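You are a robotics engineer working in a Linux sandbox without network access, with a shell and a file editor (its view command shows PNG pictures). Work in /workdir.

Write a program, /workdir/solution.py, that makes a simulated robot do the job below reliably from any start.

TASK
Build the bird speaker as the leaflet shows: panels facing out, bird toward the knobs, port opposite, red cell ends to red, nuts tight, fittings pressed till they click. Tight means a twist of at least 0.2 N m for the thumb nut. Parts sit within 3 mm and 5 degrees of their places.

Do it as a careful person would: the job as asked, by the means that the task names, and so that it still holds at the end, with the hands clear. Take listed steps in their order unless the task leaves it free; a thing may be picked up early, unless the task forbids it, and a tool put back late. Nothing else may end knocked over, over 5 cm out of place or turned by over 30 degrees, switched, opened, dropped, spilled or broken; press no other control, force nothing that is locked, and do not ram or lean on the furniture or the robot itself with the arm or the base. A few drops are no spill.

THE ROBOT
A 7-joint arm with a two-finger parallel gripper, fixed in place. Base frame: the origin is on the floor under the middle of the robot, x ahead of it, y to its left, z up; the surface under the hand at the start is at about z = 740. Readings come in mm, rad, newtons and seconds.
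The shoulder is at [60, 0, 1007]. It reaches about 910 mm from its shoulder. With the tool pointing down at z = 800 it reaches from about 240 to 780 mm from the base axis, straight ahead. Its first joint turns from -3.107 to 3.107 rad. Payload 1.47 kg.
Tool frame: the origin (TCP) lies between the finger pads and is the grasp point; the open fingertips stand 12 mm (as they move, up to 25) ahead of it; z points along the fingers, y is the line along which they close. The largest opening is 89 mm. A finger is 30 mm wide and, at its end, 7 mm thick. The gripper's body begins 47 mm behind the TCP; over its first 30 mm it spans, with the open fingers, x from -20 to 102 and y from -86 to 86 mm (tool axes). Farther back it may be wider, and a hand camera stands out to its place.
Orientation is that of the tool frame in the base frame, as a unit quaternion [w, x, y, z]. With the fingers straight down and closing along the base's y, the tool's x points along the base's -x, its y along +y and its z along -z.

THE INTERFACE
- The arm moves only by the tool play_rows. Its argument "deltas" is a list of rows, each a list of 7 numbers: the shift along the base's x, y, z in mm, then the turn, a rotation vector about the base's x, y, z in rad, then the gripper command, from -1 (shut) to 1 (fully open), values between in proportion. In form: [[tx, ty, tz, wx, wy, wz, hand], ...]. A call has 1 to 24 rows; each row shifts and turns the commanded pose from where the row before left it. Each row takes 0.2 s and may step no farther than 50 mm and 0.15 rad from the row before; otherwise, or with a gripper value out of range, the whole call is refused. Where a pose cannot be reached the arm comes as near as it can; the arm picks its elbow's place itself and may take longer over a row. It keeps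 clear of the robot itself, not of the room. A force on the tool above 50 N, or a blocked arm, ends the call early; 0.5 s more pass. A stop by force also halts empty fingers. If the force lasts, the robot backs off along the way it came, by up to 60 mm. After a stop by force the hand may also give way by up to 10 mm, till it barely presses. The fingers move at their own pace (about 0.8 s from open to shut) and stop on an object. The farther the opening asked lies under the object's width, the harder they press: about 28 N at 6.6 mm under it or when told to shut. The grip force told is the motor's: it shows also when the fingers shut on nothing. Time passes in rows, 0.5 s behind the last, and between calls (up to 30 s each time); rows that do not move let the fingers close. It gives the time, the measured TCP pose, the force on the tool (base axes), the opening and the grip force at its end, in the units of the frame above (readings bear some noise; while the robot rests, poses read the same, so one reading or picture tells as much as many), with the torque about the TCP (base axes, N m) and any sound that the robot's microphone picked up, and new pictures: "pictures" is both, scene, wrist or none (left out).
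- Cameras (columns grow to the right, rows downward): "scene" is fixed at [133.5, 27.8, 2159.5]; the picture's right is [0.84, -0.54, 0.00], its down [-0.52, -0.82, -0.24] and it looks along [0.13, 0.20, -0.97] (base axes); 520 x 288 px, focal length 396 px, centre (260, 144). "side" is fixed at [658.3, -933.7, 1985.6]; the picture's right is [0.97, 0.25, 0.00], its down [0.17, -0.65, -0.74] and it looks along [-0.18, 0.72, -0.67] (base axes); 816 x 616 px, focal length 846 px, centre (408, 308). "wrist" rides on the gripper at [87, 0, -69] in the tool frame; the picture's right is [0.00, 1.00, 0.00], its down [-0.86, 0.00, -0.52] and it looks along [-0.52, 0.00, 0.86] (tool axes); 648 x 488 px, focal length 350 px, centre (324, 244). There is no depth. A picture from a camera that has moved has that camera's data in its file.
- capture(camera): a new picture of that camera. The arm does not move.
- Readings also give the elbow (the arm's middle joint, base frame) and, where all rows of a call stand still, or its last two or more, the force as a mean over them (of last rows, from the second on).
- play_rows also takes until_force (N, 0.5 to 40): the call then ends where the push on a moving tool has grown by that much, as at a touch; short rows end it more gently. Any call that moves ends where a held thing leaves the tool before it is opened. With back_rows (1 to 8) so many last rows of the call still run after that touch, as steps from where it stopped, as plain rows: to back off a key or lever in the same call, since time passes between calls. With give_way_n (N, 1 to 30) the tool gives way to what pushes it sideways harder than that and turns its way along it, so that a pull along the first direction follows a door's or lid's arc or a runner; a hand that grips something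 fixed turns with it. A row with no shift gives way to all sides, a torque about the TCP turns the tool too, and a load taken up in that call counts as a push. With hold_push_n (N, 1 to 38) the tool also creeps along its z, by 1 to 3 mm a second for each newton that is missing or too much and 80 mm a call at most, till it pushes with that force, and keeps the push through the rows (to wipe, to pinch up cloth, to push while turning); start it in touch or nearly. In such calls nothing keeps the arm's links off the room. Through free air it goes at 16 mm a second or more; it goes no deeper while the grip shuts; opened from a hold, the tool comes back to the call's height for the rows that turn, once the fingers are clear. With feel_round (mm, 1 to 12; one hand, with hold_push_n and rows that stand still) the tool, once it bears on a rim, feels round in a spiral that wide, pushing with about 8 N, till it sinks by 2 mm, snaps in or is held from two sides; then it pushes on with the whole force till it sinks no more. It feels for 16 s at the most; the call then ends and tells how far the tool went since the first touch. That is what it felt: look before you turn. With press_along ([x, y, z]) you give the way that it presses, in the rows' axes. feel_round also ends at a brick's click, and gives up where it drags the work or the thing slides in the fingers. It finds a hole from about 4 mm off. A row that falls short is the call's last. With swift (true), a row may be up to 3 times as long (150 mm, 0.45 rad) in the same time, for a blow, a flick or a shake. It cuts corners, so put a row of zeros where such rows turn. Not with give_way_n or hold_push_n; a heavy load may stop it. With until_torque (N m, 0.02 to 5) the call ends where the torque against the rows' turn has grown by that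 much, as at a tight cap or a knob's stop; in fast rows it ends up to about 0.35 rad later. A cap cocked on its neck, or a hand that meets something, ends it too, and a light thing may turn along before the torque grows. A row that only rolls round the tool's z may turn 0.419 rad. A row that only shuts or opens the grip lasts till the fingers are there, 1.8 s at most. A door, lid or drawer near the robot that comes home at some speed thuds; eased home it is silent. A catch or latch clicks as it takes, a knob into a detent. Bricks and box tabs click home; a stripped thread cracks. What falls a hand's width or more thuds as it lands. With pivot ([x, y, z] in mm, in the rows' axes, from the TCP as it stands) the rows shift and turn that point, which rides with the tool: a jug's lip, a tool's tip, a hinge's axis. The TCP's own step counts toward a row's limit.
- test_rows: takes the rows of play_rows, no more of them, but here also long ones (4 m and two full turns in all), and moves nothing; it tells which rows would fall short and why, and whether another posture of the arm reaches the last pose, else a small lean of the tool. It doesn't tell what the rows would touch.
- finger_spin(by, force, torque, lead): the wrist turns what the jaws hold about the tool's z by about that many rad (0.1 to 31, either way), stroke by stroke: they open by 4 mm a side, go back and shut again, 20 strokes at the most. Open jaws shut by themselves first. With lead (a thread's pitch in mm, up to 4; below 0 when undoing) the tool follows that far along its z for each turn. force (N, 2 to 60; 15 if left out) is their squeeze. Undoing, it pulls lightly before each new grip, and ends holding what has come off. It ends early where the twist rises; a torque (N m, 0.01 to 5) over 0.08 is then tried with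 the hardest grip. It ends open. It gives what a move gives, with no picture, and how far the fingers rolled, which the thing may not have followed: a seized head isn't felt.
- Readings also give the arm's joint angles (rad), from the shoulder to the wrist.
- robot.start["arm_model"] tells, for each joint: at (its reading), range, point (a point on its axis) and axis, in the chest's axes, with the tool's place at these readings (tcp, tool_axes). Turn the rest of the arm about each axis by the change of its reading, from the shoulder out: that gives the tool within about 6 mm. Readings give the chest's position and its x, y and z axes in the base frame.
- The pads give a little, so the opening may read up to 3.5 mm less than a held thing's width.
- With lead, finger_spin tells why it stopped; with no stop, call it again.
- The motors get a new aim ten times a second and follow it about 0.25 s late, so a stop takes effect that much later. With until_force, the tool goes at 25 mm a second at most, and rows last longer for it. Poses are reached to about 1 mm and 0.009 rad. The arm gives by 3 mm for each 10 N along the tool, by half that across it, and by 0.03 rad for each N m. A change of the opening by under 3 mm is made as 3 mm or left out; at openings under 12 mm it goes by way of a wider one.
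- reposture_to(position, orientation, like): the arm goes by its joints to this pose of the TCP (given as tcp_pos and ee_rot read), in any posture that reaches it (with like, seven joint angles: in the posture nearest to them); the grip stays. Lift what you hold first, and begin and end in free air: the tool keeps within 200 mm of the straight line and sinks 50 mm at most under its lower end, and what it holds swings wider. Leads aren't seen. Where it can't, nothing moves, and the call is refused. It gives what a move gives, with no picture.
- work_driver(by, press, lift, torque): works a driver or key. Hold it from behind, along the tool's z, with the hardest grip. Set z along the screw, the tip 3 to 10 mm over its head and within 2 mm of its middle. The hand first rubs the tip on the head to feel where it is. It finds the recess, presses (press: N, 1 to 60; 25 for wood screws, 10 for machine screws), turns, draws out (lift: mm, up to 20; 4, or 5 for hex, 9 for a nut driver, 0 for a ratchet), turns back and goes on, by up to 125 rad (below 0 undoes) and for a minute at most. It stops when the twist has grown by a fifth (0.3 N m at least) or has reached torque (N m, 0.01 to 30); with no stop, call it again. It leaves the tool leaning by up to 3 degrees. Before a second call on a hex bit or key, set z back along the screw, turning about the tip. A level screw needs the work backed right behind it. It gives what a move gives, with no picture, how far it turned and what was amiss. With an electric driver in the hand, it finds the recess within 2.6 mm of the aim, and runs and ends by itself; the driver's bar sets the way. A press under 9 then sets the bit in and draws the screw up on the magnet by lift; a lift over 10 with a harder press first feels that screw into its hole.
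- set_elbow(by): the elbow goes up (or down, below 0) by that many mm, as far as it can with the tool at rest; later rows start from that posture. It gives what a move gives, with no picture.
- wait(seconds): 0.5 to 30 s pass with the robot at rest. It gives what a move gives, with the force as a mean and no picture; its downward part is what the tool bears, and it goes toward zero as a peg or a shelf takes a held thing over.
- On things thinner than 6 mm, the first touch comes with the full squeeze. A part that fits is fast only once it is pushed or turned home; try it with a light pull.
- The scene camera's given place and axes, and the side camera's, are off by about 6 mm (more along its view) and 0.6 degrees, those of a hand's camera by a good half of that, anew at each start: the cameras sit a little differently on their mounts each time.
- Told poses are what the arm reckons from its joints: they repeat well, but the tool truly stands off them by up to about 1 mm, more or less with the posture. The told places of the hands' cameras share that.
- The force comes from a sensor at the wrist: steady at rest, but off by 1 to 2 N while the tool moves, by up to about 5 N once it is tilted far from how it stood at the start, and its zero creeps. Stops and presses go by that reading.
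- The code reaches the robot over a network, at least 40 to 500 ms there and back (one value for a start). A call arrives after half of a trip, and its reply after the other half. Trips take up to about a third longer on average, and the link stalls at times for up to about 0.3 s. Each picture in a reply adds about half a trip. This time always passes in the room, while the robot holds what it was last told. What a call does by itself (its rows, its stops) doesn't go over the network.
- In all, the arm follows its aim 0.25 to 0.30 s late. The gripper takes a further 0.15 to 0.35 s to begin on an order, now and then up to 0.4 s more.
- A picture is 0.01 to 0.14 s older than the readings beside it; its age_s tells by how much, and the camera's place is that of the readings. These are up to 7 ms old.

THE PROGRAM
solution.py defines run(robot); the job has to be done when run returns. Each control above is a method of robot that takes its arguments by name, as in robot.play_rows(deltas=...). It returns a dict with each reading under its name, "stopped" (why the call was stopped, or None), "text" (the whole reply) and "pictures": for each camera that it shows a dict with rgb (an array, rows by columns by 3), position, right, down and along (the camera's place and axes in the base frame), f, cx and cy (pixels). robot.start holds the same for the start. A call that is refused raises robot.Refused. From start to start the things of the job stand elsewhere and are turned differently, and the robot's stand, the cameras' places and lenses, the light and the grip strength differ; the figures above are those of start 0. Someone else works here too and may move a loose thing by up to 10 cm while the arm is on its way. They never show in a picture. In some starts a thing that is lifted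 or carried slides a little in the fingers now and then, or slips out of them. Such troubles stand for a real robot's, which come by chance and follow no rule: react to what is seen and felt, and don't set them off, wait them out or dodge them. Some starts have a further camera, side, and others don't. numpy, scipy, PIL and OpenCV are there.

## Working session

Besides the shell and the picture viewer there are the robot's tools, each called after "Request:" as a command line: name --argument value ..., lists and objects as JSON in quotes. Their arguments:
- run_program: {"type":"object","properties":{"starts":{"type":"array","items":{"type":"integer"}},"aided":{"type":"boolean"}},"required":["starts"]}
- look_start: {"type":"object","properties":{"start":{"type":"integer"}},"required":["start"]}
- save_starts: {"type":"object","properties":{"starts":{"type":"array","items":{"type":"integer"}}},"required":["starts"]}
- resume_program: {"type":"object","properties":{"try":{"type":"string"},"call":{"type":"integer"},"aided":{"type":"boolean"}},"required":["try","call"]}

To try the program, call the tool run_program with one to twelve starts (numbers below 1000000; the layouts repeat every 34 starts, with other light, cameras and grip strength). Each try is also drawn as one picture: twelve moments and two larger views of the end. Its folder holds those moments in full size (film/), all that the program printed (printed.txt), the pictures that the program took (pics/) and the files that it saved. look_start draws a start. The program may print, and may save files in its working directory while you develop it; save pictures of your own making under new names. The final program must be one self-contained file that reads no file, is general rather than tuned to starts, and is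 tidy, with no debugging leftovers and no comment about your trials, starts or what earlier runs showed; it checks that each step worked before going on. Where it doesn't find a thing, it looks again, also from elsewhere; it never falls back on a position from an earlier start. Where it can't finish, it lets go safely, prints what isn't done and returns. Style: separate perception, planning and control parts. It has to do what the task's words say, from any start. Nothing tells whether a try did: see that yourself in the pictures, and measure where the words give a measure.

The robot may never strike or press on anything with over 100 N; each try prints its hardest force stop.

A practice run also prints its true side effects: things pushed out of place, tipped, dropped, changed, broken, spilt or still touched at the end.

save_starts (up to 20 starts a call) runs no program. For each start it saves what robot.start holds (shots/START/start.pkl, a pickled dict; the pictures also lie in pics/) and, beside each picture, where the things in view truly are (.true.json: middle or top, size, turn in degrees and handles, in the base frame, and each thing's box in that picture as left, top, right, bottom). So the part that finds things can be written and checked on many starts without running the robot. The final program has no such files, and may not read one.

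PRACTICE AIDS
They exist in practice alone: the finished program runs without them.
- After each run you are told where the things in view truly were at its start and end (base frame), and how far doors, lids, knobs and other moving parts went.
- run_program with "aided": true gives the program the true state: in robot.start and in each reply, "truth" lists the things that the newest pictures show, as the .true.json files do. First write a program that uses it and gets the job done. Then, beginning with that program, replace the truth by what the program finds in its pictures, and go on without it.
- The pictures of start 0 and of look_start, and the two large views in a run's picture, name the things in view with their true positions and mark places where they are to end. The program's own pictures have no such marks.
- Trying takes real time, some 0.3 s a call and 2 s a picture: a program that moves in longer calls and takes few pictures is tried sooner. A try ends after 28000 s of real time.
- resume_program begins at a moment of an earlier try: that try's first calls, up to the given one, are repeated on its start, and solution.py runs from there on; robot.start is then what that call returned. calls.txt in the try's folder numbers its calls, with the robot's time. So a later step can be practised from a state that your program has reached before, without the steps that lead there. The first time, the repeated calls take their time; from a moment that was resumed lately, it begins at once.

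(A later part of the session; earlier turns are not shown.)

View /workdir/v/m1.png

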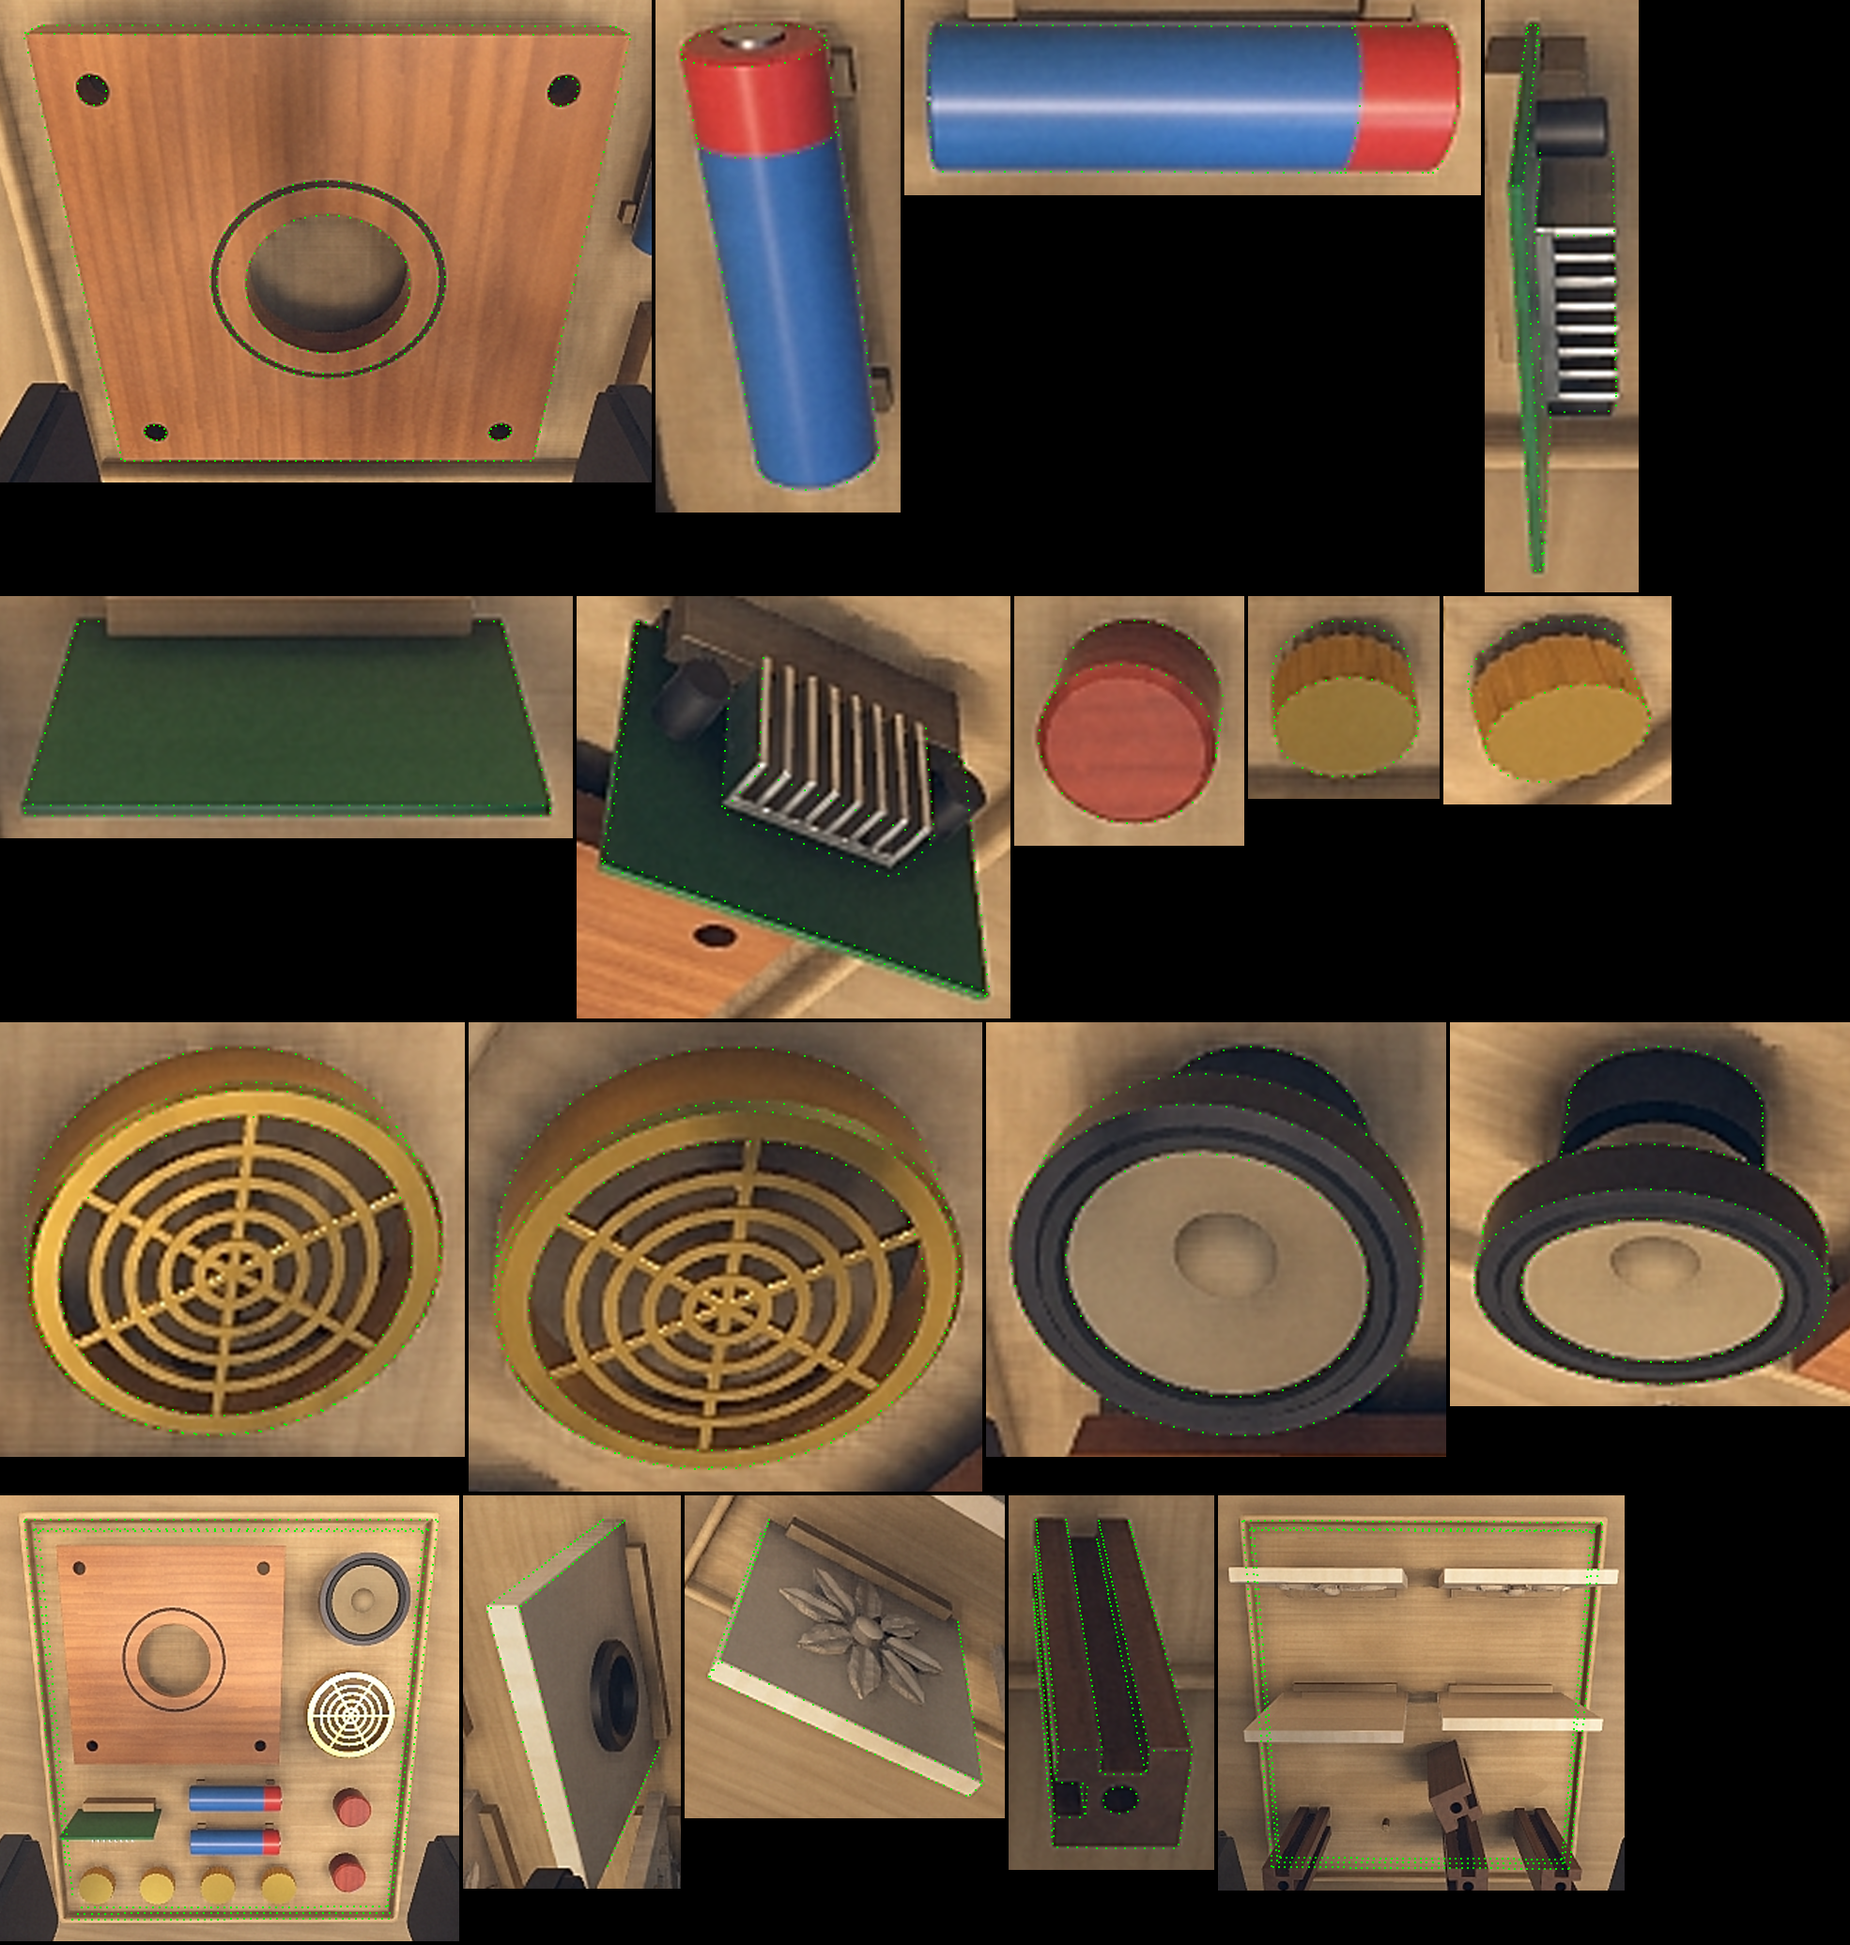

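View /workdir/v/m2.png

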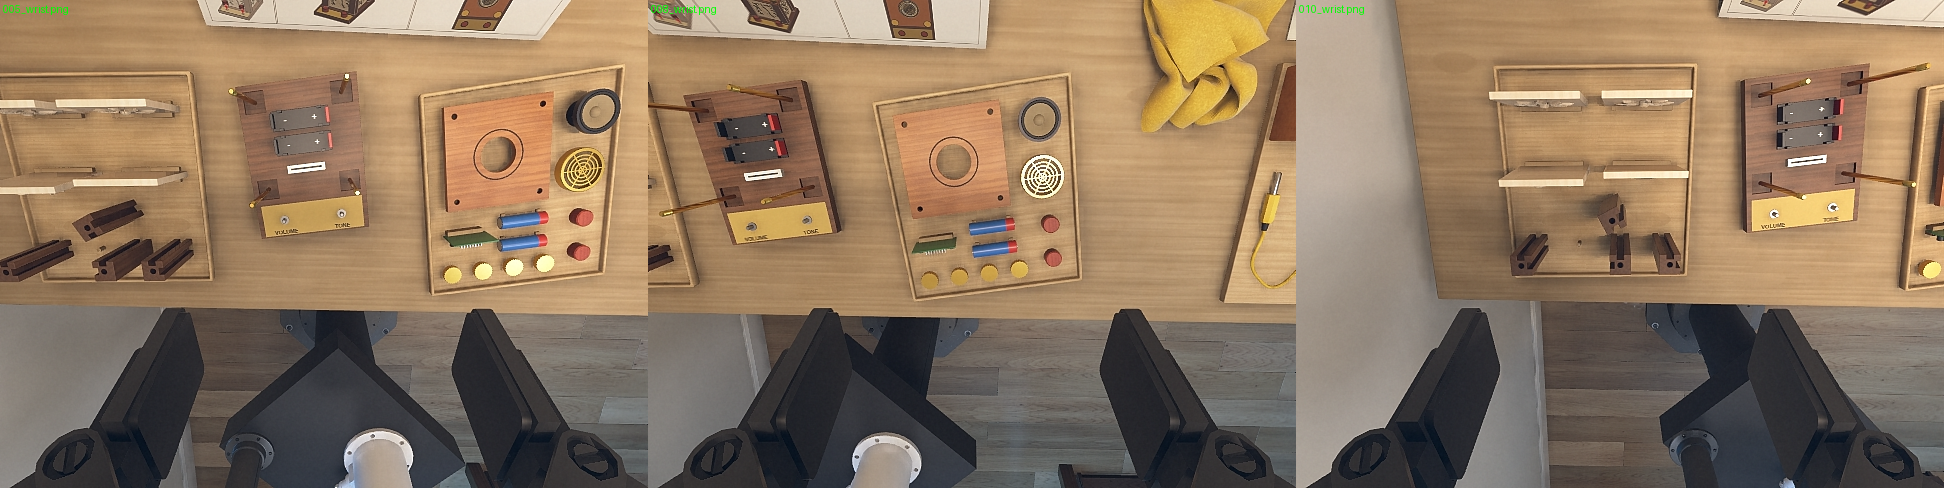

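```bash
cd /workdir; ls; ls src dev runs; cat src/a_geometry.py
```

```text
dev
pics
runs
shots
solution.py
src
start0
v
dev:
core.py
e1.py
e2.py
e3.py
e4.py
m_parts.py
m_plinth.py
m_plinth2.py
mont.py
mounts.pkl
mounts2.pkl
rect.py
xlib.py

runs:
002_start1
003_start1
004_start0
004_start11
004_start15
005_start1

src:
a_geometry.py
c_fit.py
import itertools
import re
from dataclasses import dataclass, field

import cv2
import numpy as np
from scipy.spatial.transform import Rotation

# =============================================================================
# Geometry: poses are 4 x 4 matrices, lengths are mm and angles are rad
# =============================================================================

X, Y, Z = np.eye(3)


def pose(at=(0, 0, 0), turn=(0, 0, 0)):
    matrix = np.eye(4)
    matrix[:3, :3] = cv2.Rodrigues(np.array(turn, float))[0]
    matrix[:3, 3] = at
    return matrix


def flat(x, y, z, yaw=0.0):
    return pose((x, y, z), (0, 0, yaw))


def shifted(frame, by):
    return pose(by) @ frame


def inverse(frame):
    return np.linalg.inv(frame)


def carry(frame, points):
    return np.asarray(points, float) @ frame[:3, :3].T + frame[:3, 3]


def turn_of(frame):
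    return Rotation.from_matrix(frame[:3, :3]).as_rotvec()


def twist_of(frame):
    return np.r_[frame[:3, 3], turn_of(frame)]


def yaw_of(frame):
    return np.arctan2(frame[1, 0], frame[0, 0])


def wrap(angle):
    return (angle + np.pi) % (2 * np.pi) - np.pi


def norm(vectors):
    return np.linalg.norm(vectors, axis=-1)


def unit(vectors):
    return vectors / np.maximum(norm(vectors), 1e-9)[..., None]


def distance(a, b):
    return norm(a[:3, 3] - b[:3, 3])


def angle_between(a, b):
    return norm(turn_of(inverse(a) @ b))


class Shape:
    """A rigid thing: the edges that show in pictures, and convex solids that hide and block."""

    def __init__(self, spacing=2.5):
        self.spacing = spacing
        self.points = np.zeros((0, 3))
        self.tangents = np.zeros((0, 3))
        self.tubes = []
        self.solids = []
        self.skin = np.zeros((0, 3))

    def _along(self, a, b):
        count = max(2, round(norm(b - a) / self.spacing + 0.013))
        margin = min(0.3, 1.0 / norm(b - a))
        points = a + np.linspace(margin, 1 - margin, count)[:, None] * (b - a)
        return points, np.tile(unit(b - a), (count, 1))

    def _add_edge(self, points, tangents):
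        self.points = np.vstack([self.points, points])
        self.tangents = np.vstack([self.tangents, tangents])

    def line(self, a, b):
        self._add_edge(*self._along(np.array(a, float), np.array(b, float)))
        return self

    def outline(self, corners, z):
        for a, b in zip(corners, np.roll(corners, -1, axis=0)):
            self.line((*a, z), (*b, z))
        return self

    def rectangle(self, x, y, z):
        return self.outline([(x[0], y[0]), (x[1], y[0]), (x[1], y[1]), (x[0], y[1])], z)

    def ring(self, centre, radius, frame=np.eye(4)):
        count = max(12, round(2 * np.pi * radius / self.spacing))
        angle = np.arange(count) * 2 * np.pi / count
        spokes = np.c_[np.cos(angle), np.sin(angle), np.zeros(count)]
        self._add_edge(carry(frame, centre + radius * spokes), np.cross(Z, spokes) @ frame[:3, :3].T)
        return self

    def _add_solid(self, normals, offsets, skin, frame):
        normals = normals @ frame[:3, :3].T
        self.solids.append(np.c_[normals, offsets + normals @ frame[:3, 3]])
        self.skin = np.vstack([self.skin, carry(frame, skin)])

    def block(self, x, y, z, frame=np.eye(4)):
        """A box that hides and blocks, but adds no edges."""
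        ticks = [np.linspace(*span, 2 + int((span[1] - span[0]) / 9)) for span in (x, y, z)]
        grid = np.stack(np.meshgrid(*ticks), -1).reshape(-1, 3)
        low, high = np.array([x, y, z], float).T
        skin = grid[((grid == low) | (grid == high)).any(axis=1)]
        self._add_solid(np.vstack([np.eye(3), -np.eye(3)]), np.r_[high, -low], skin, frame)
        return self

    def box(self, x, y, z, foot=False):
        self.block(x, y, z).rectangle(x, y, z[1])
        if foot:
            self.rectangle(x, y, z[0])
        for corner in itertools.product(x, y):
            self.line((*corner, z[0]), (*corner, z[1]))
        return self

    def cylinder(self, centre, radius, z, frame=np.eye(4), rims=(1,), sides=True):
        """A cylinder along the frame's z; rims names the ends whose edges show."""
        angle = np.arange(16) * np.pi / 8
        spokes = np.c_[np.cos(angle), np.sin(angle), np.zeros(16)]
        middle = np.r_[centre, 0.0]
        levels = np.linspace(*z, 2 + int((z[1] - z[0]) / 6))
        skin = np.vstack([middle + radius * spokes[::1 if radius > 8 else 4] + h * Z for h in levels])
        offsets = np.r_[spokes @ middle + 0.98 * radius, z[1], -z[0]]
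        self._add_solid(np.vstack([spokes, Z, -Z]), offsets, skin, frame)
        for end in rims:
            self.ring(middle + z[end] * Z, radius, frame)
        if sides:
            self.tubes.append((*carry(frame, [middle + z[0] * Z, middle + z[1] * Z]), radius))
        return self

    def edges_from(self, eye):
        """Edge points and their directions, with the outlines of cylinders as seen from the eye."""
        points, tangents = [self.points], [self.tangents]
        for a, b, radius in self.tubes:
            axis = unit(b - a)
            toward = eye - a - axis * ((eye - a) @ axis)
            cosine = min(radius / max(norm(toward), 1e-6), 1.0)
            for side in (-1, 1):
                spoke = cosine * unit(toward) + side * np.sqrt(1 - cosine ** 2) * np.cross(axis, unit(toward))
                on_line, along = self._along(a + radius * spoke, b + radius * spoke)
                points.append(on_line)
                tangents.append(along)
        return np.vstack(points), np.vstack(tangents)

    def _planes(self):
        planes = np.vstack(self.solids)
        return planes[:, :3], planes[:, 3], np.cumsum([0] + [len(s) for s in self.solids[:-1]])

    def hides(self, eye, points, margin):
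        """Which of the points lie behind the solids, grown by the margin, as seen from the eye."""
        normals, offsets, starts = self._planes()
        room = offsets + margin - normals @ eye
        rate = (points - eye) @ normals.T
        crossing = room / np.where(np.abs(rate) < 1e-9, 1e-9, rate)
        enters = np.maximum.reduceat(np.where(rate < -1e-9, crossing, 0.0), starts, axis=1)
        leaves = np.minimum.reduceat(np.where(rate < -1e-9, 1.0, crossing), starts, axis=1)
        return (enters < np.minimum(leaves, 1.0)).any(axis=1)

    def gap_to(self, points):
        """A lower bound of each point's distance from the solids; below 0 inside."""
        normals, offsets, starts = self._planes()
        return np.maximum.reduceat(points @ normals.T - offsets, starts, axis=1).min(axis=1)
```

```bash
cd /workdir; cat src/c_fit.py; cat dev/core.py; cat dev/xlib.py
```

```text
# =============================================================================
# Perception: fitting shapes to pictures
# =============================================================================


class View:
    """One picture of the hand's camera. The mount is the correction to the camera's told pose."""

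    def __init__(self, picture, tool, opening, mount):
        self.rgb = picture["rgb"]
        self.smooth = cv2.GaussianBlur(self.rgb.astype(np.float32), (0, 0), 0.7)
        self.focal = picture["f"]
        self.centre = np.array([picture["cx"], picture["cy"]]) - 0.5
        self.told = np.eye(4)
        self.told[:3] = np.column_stack([picture[key] for key in ("right", "down", "along", "position")])
        self.tool = tool
        self.opening = opening
        self.mount = mount

    @property
    def camera(self):
        return self.told @ self.mount

    @property
    def eye(self):
        return self.camera[:3, 3]

    def project(self, points):
        local = carry(inverse(self.camera), points)
        return self.centre + self.focal * local[..., :2] / np.maximum(local[..., 2:], 1.0)

    def locate(self, pixels, height):
        """Where the rays through these pixels meet a level plane."""
        rays = np.c_[(np.atleast_2d(pixels) - self.centre) / self.focal, np.ones(len(np.atleast_2d(pixels)))]
        rays = rays @ self.camera[:3, :3].T
        return self.eye + rays * ((height - self.eye[2]) / np.minimum(rays[:, 2], -1e-3))[:, None]

    def sample(self, image, pixels):
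        pixels = pixels.astype(np.float32)
        return cv2.remap(image, pixels[..., 0], pixels[..., 1], cv2.INTER_LINEAR, borderMode=cv2.BORDER_REPLICATE)

    def sees(self, points, others=(), border=5):
        """Which points lie in the picture, hidden neither by the fingers nor by the other things."""
        size = self.rgb.shape[1::-1]
        pixels = self.project(points)
        seen = (pixels > border).all(axis=1) & (pixels < np.subtract(size, border + 1)).all(axis=1)
        for shape, frame, margin in [(finger_shape(round(self.opening)), self.tool, 0.8),
                                     *((*other, 0.8) for other in others)]:
            back = inverse(frame)
            seen[seen] = ~shape.hides(carry(back, self.eye), carry(back, points[seen]), margin)
        return seen


def visible_edges(view, shape, frame, others):
    """The shape's edge points and directions that the view shows, in the shape's own frame."""
    eye = carry(inverse(frame), view.eye)
    points, tangents = shape.edges_from(eye)
    keep = ~shape.hides(eye, points, -0.15) & (norm(np.cross(unit(points - eye), tangents)) > 0.25)
    keep[keep] = view.sees(carry(frame, points[keep]), others)
    return points[keep], tangents[keep]


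def edge_normals(view, frame, points, tangents):
    pixels = view.project(carry(frame, points))
    along = unit(view.project(carry(frame, points + 0.1 * tangents)) - pixels)
    return pixels, along, along[:, ::-1] * (1, -1)


def match_edges(view, frame, points, tangents, reach):
    """Looks across each edge for a step in colour. Gives its offset in pixels and its strength, 0 to 1."""
    pixels, along, across = edge_normals(view, frame, points, tangents)
    span = np.ceil(2.2 * reach) + 1.5
    offsets = np.arange(-span, span + 0.1, 0.5)
    lines = pixels[:, None] + offsets[None, :, None] * across[:, None]
    colour = sum(view.sample(view.smooth, lines + k * along[:, None]) for k in (-1.5, 0, 1.5)) / 3
    step = norm(colour[:, 2:] - colour[:, :-2]) / np.sqrt(colour[:, 1:-1].mean(axis=2) + 20)
    left, middle, right = step[:, :-2], step[:, 1:-1], step[:, 2:]
    strength = np.where((middle > left) & (middle >= right), middle ** 2 / (middle ** 2 + 0.6 ** 2), 0)
    offset = offsets[2:-2] + 0.25 * (right - left) / np.maximum(2 * middle - left - right, 1e-6)
    offset = np.where(strength > 0, offset, 0)
    best = np.argmax(strength * np.sqrt(middle) * np.exp(-0.5 * (offset / reach) ** 2), axis=1)
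    rows = np.arange(len(points))
    return offset[rows, best], strength[rows, best], across


def edge_jacobians(view, frame, points, across):
    """How edges shift in the picture with a twist of the shape, and with a twist of the camera."""
    to_camera = inverse(view.camera) @ frame
    local = carry(to_camera, points)
    slope = np.c_[across, -(across * local[:, :2]).sum(axis=1) / local[:, 2]] * (view.focal / local[:, 2:])
    in_shape = slope @ to_camera[:3, :3]
    return np.c_[in_shape, np.cross(points, in_shape)], -np.c_[slope, np.cross(local, slope)]


@dataclass
class Fit:
    frame: np.ndarray
    support: float      # the share of the visible edges that the pictures confirm
    count: int          # how many edge points were visible


def fit_shape(views, shape, guess, spread, others=(), reach=3.0, mount_spread=None):
    """Moves the shape till its edges lie on those in the views.

    spread tells how far the guess may be off, as a twist in the shape's frame. With
    mount_spread the camera's mount, which the views share, is corrected along with it.
    """
    frame, mount = guess.copy(), views[0].mount
    prior = 1 / np.square(np.r_[spread, [1e-6] * 6 if mount_spread is None else mount_spread])
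    support, count = 0.0, 0
    for turn, scale in enumerate(np.r_[np.geomspace(max(reach, 0.8), 0.8, 8), 0.8, 0.8]):
        if turn % 4 == 0:
            edges = [visible_edges(view, shape, frame, others) for view in views]
        count = sum(len(points) for points, _ in edges)
        if count < 8:
            return Fit(guess, 0.0, count)
        rows, offsets, strengths = [], [], []
        for view, (points, tangents) in zip(views, edges):
            if len(points):
                offset, strength, across = match_edges(view, frame, points, tangents, scale)
                rows.append(np.hstack(edge_jacobians(view, frame, points, across)))
                offsets.append(offset)
                strengths.append(strength)
        rows, offsets, strengths = np.vstack(rows), np.concatenate(offsets), np.concatenate(strengths)
        moved = np.r_[twist_of(inverse(guess) @ frame), twist_of(mount) * (mount_spread is not None)]
        change = np.zeros(12)
        for _ in range(3):
            weights = 0.5 * strengths / (1 + ((offsets - rows @ change) / (0.8 * scale)) ** 2) ** 2
            change = np.linalg.solve(rows.T @ (rows * weights[:, None]) + np.diag(prior),
                                     rows.T @ (weights * offsets) - prior * moved)
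        frame = frame @ pose(change[:3], change[3:6])
        if mount_spread is not None:
            mount[:] = mount @ pose(change[6:9], change[9:])
        support = float(np.mean(strengths * np.exp(-0.5 * (offsets / 0.9) ** 2)))
    return Fit(frame, support, count)
import sys,pickle,functools
exec(open('/workdir/src/a_geometry.py').read())
exec(open('/workdir/src/c_fit.py').read())
def tip_z(w): return 12+13*np.sqrt(max(0,1-(w/92)**2))
@functools.cache
def finger_shape(w):
    s=Shape(); t=tip_z(w)
    for k in (-1,1):
        s.block((-16,16),sorted((k*(w/2-1),k*(w/2+9))),(t-45,t+1))
        s.block((-18,18),sorted((k*(w/2-1),k*(w/2+22))),(t-70,t-17))
        s.block((-18,18),sorted((k*(w/2),k*(w/2+50))),(t-80,t-38))
    return s
NOM=np.eye(4); NOM[:3]=np.c_[[0,1,0],[-.8558,0,-.5173],[-.5173,0,.8558],[86.8,0,-69.7]]
def load(run): return pickle.load(open(f'/workdir/runs/{run}/log.pkl','rb'))
def truth(L):
    T={}
    for e in L:
        for t in e['truth'] or []: T[(t['name'],tuple(t['centre']))]=t
    return list(T.values())
def views(L,name,mount):
    out=[]
    for e in L:
        if e['name']==name:
            v=View(e['pic'],None,e['w'],mount); v.tool=v.told@inverse(NOM); out.append(v)
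    return out
def overlay(view,items,s=3,others=(),crop=True,pad=25):
    im=cv2.resize(view.rgb,None,fx=s,fy=s,interpolation=cv2.INTER_CUBIC); A=[]
    for shape,frame in items:
        P,T=visible_edges(view,shape,frame,[o for o in list(items)+list(others) if o[1] is not frame])
        if not len(P): continue
        uv=(view.project(carry(frame,P))+.5)*s-.5; A.append(uv)
        for u,v in uv: im[int(round(v)):int(round(v))+2,int(round(u)):int(round(u))+2]=(0,255,0)
    if crop and A:
        A=np.vstack(A); lo=np.maximum(A.min(0)-pad,0).astype(int); hi=(A.max(0)+pad).astype(int); im=im[lo[1]:hi[1],lo[0]:hi[0]]
    return im
def save(ims,fn,W=1900):
    x=y=h=0; pos=[]
    for i in ims:
        if x+i.shape[1]>W and x: x=0;y+=h;h=0
        pos.append((x,y)); x+=i.shape[1]+4; h=max(h,i.shape[0]+4)
    C=np.zeros((y+h,max(p[0]+i.shape[1] for p,i in zip(pos,ims)),3),np.uint8)
    for (x,y),i in zip(pos,ims): C[y:y+i.shape[0],x:x+i.shape[1]]=i
    cv2.imwrite(fn,C[...,::-1])
def fit_dims(build,dims,sets,spread,mounts=False,iters=12,reach=3,fixed=(),others=None):
    """sets: list of [views, frame]; solves dims + per-set pose (+ per-set mount)"""
    names=[n for n in dims if n not in fixed]; d0=dict(dims); dims=dict(dims); n=len(names); N=n+12*len(sets); f0=[s[1].copy() for s in sets]
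    for sc in np.r_[np.geomspace(reach,.8,iters-3),.8,.8,.8]:
        sh=build(**dims); sh2=[build(**{**dims,k:dims[k]+1e-4}) for k in names]
        H=np.zeros((N,N)); g=np.zeros(N); res=[]
        for si,S in enumerate(sets):
            for v in S[0]:
                fr=S[1]; eye=carry(inverse(fr),v.eye); P,T=sh.edges_from(eye)
                keep=~sh.hides(eye,P,-.15)&(norm(np.cross(unit(P-eye),T))>.25); keep[keep]=v.sees(carry(fr,P[keep]),S[2] if len(S)>2 else ())
                if keep.sum()<4: continue
                off,st,ac=match_edges(v,fr,P[keep],T[keep],sc); Jp,Jc=edge_jacobians(v,fr,P[keep],ac)
                J=np.zeros((keep.sum(),N))
                for k,s2 in enumerate(sh2):
                    P2=s2.edges_from(eye)[0]
                    if len(P2)==len(P): J[:,k]=((P2-P)[keep]*Jp[:,:3]).sum(1)/1e-4
                J[:,n+12*si:n+12*si+12]=np.c_[Jp,Jc]
                w=st/(1+(off/(.8*sc))**2)**2; H+=J.T@(J*w[:,None]); g+=J.T@(w*off); res.append(np.c_[off,w,st])
        pr=np.r_[[1/1.5**2]*n,np.tile(1/np.square(np.r_[spread,[5,5,5,.02,.02,.02] if mounts else [1e-6]*6]),len(sets))]
        mv=np.r_[[dims[k]-d0[k] for k in names],np.concatenate([np.r_[twist_of(inverse(f)@S[1]),twist_of(S[0][0].mount)*mounts] for f,S in zip(f0,sets)])]
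        dx=np.linalg.solve(H+np.diag(pr),g-pr*mv)
        for k,nm in enumerate(names): dims[nm]+=dx[k]
        for si,S in enumerate(sets):
            c=dx[n+12*si:n+12*si+12]; S[1]=S[1]@pose(c[:3],c[3:6])
            if mounts: S[0][0].mount[:]=S[0][0].mount@pose(c[6:9],c[9:])
    r=np.vstack(res); print('rms',np.sqrt((r[:,0]**2*r[:,1]).sum()/r[:,1].sum()).round(3),'support',r[:,1].mean().round(2),{k:round(float(v),2) for k,v in dims.items()})
    return dims
import numpy as np, pickle, json
from scipy.spatial.transform import Rotation as Rot
def quat2R(q): return Rot.from_quat([q[1],q[2],q[3],q[0]]).as_matrix()
def R2quat(R):
    x,y,z,w=Rot.from_matrix(R).as_quat(); return [float(w),float(x),float(y),float(z)]
def Rz(a): return Rot.from_rotvec([0,0,a]).as_matrix()
def Ry(a): return Rot.from_rotvec([0,a,0]).as_matrix()
CAM=np.array([87.,0,-69])
def toolR(psi,pitch=0.): return Rz(psi)@np.diag([1.,-1,-1])@Ry(pitch)
def az(p): return np.arctan2(p[1],p[0]-60)
def wrap(a): return (a+np.pi)%(2*np.pi)-np.pi
class X:
    def __init__(s,robot):
        s.r=robot; s.o=robot.start; s.hand=1.; s.log=[]
        s.cp=np.array(s.o['tcp_pos']); s.cR=quat2R(s.o['ee_rot']); s.psi=np.pi; s.pitch=0
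    @property
    def p(s): return np.array(s.o['tcp_pos'])
    @property
    def R(s): return quat2R(s.o['ee_rot'])
    def rows(s,rows,**k):
        s.o=s.r.play_rows(deltas=[[float(v) for v in r] for r in rows],**k); return s.o
    def go(s,p,psi,pitch=0,step=45,**k):
        p=np.array(p,float); psi=az(p)+wrap(psi-az(p))
        n=int(max(1,np.ceil(np.linalg.norm(p-s.cp)/step),np.ceil(np.hypot(psi-s.psi,pitch-s.pitch)/.13)))
        rows=[];d=(p-s.cp)/n
        for i in range(1,n+1):
            R=toolR(s.psi+(psi-s.psi)*i/n,s.pitch+(pitch-s.pitch)*i/n)
            rows.append([*d,*Rot.from_matrix(R@s.cR.T).as_rotvec(),s.hand]); s.cR=R
        s.cp=p;s.psi=psi;s.pitch=pitch
        while rows:
            s.rows(rows[:24],**k); rows=rows[24:]
        if s.o['stopped'] or np.linalg.norm(s.p-p)>2.5: print('go',np.round(p,1),'->',s.o['tcp_pos'],s.o['stopped'],s.o['joint angles'])
    def look(s,target,dist,psi,off):
        """camera axis 'off' degrees from the vertical"""
        pitch=np.radians(31.25-off)
        R=toolR(psi,pitch); a=R@np.array([-.5188,0,.8549])
        s.go(np.array(target)-a*dist-R@CAM,psi,pitch)
    def home(s):
        s.go([330,270,1060],.8)
        j=s.o['joint angles']
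        s.o=s.r.reposture_to(position=s.cp.tolist(),orientation=R2quat(s.cR),like=[.8,-.3,0,2.1,0,1.35,0])
    def snap(s,name,cam='wrist'):
        o=s.r.capture(camera=cam)
        s.log.append(dict(name=name,pic=o['pictures'][cam],truth=o.get('truth'),p=s.p,R=s.R,j=s.o['joint angles'],w=s.o['width']))
        return o
    def save(s,fn='log.pkl'): pickle.dump(s.log,open(fn,'wb'))
```

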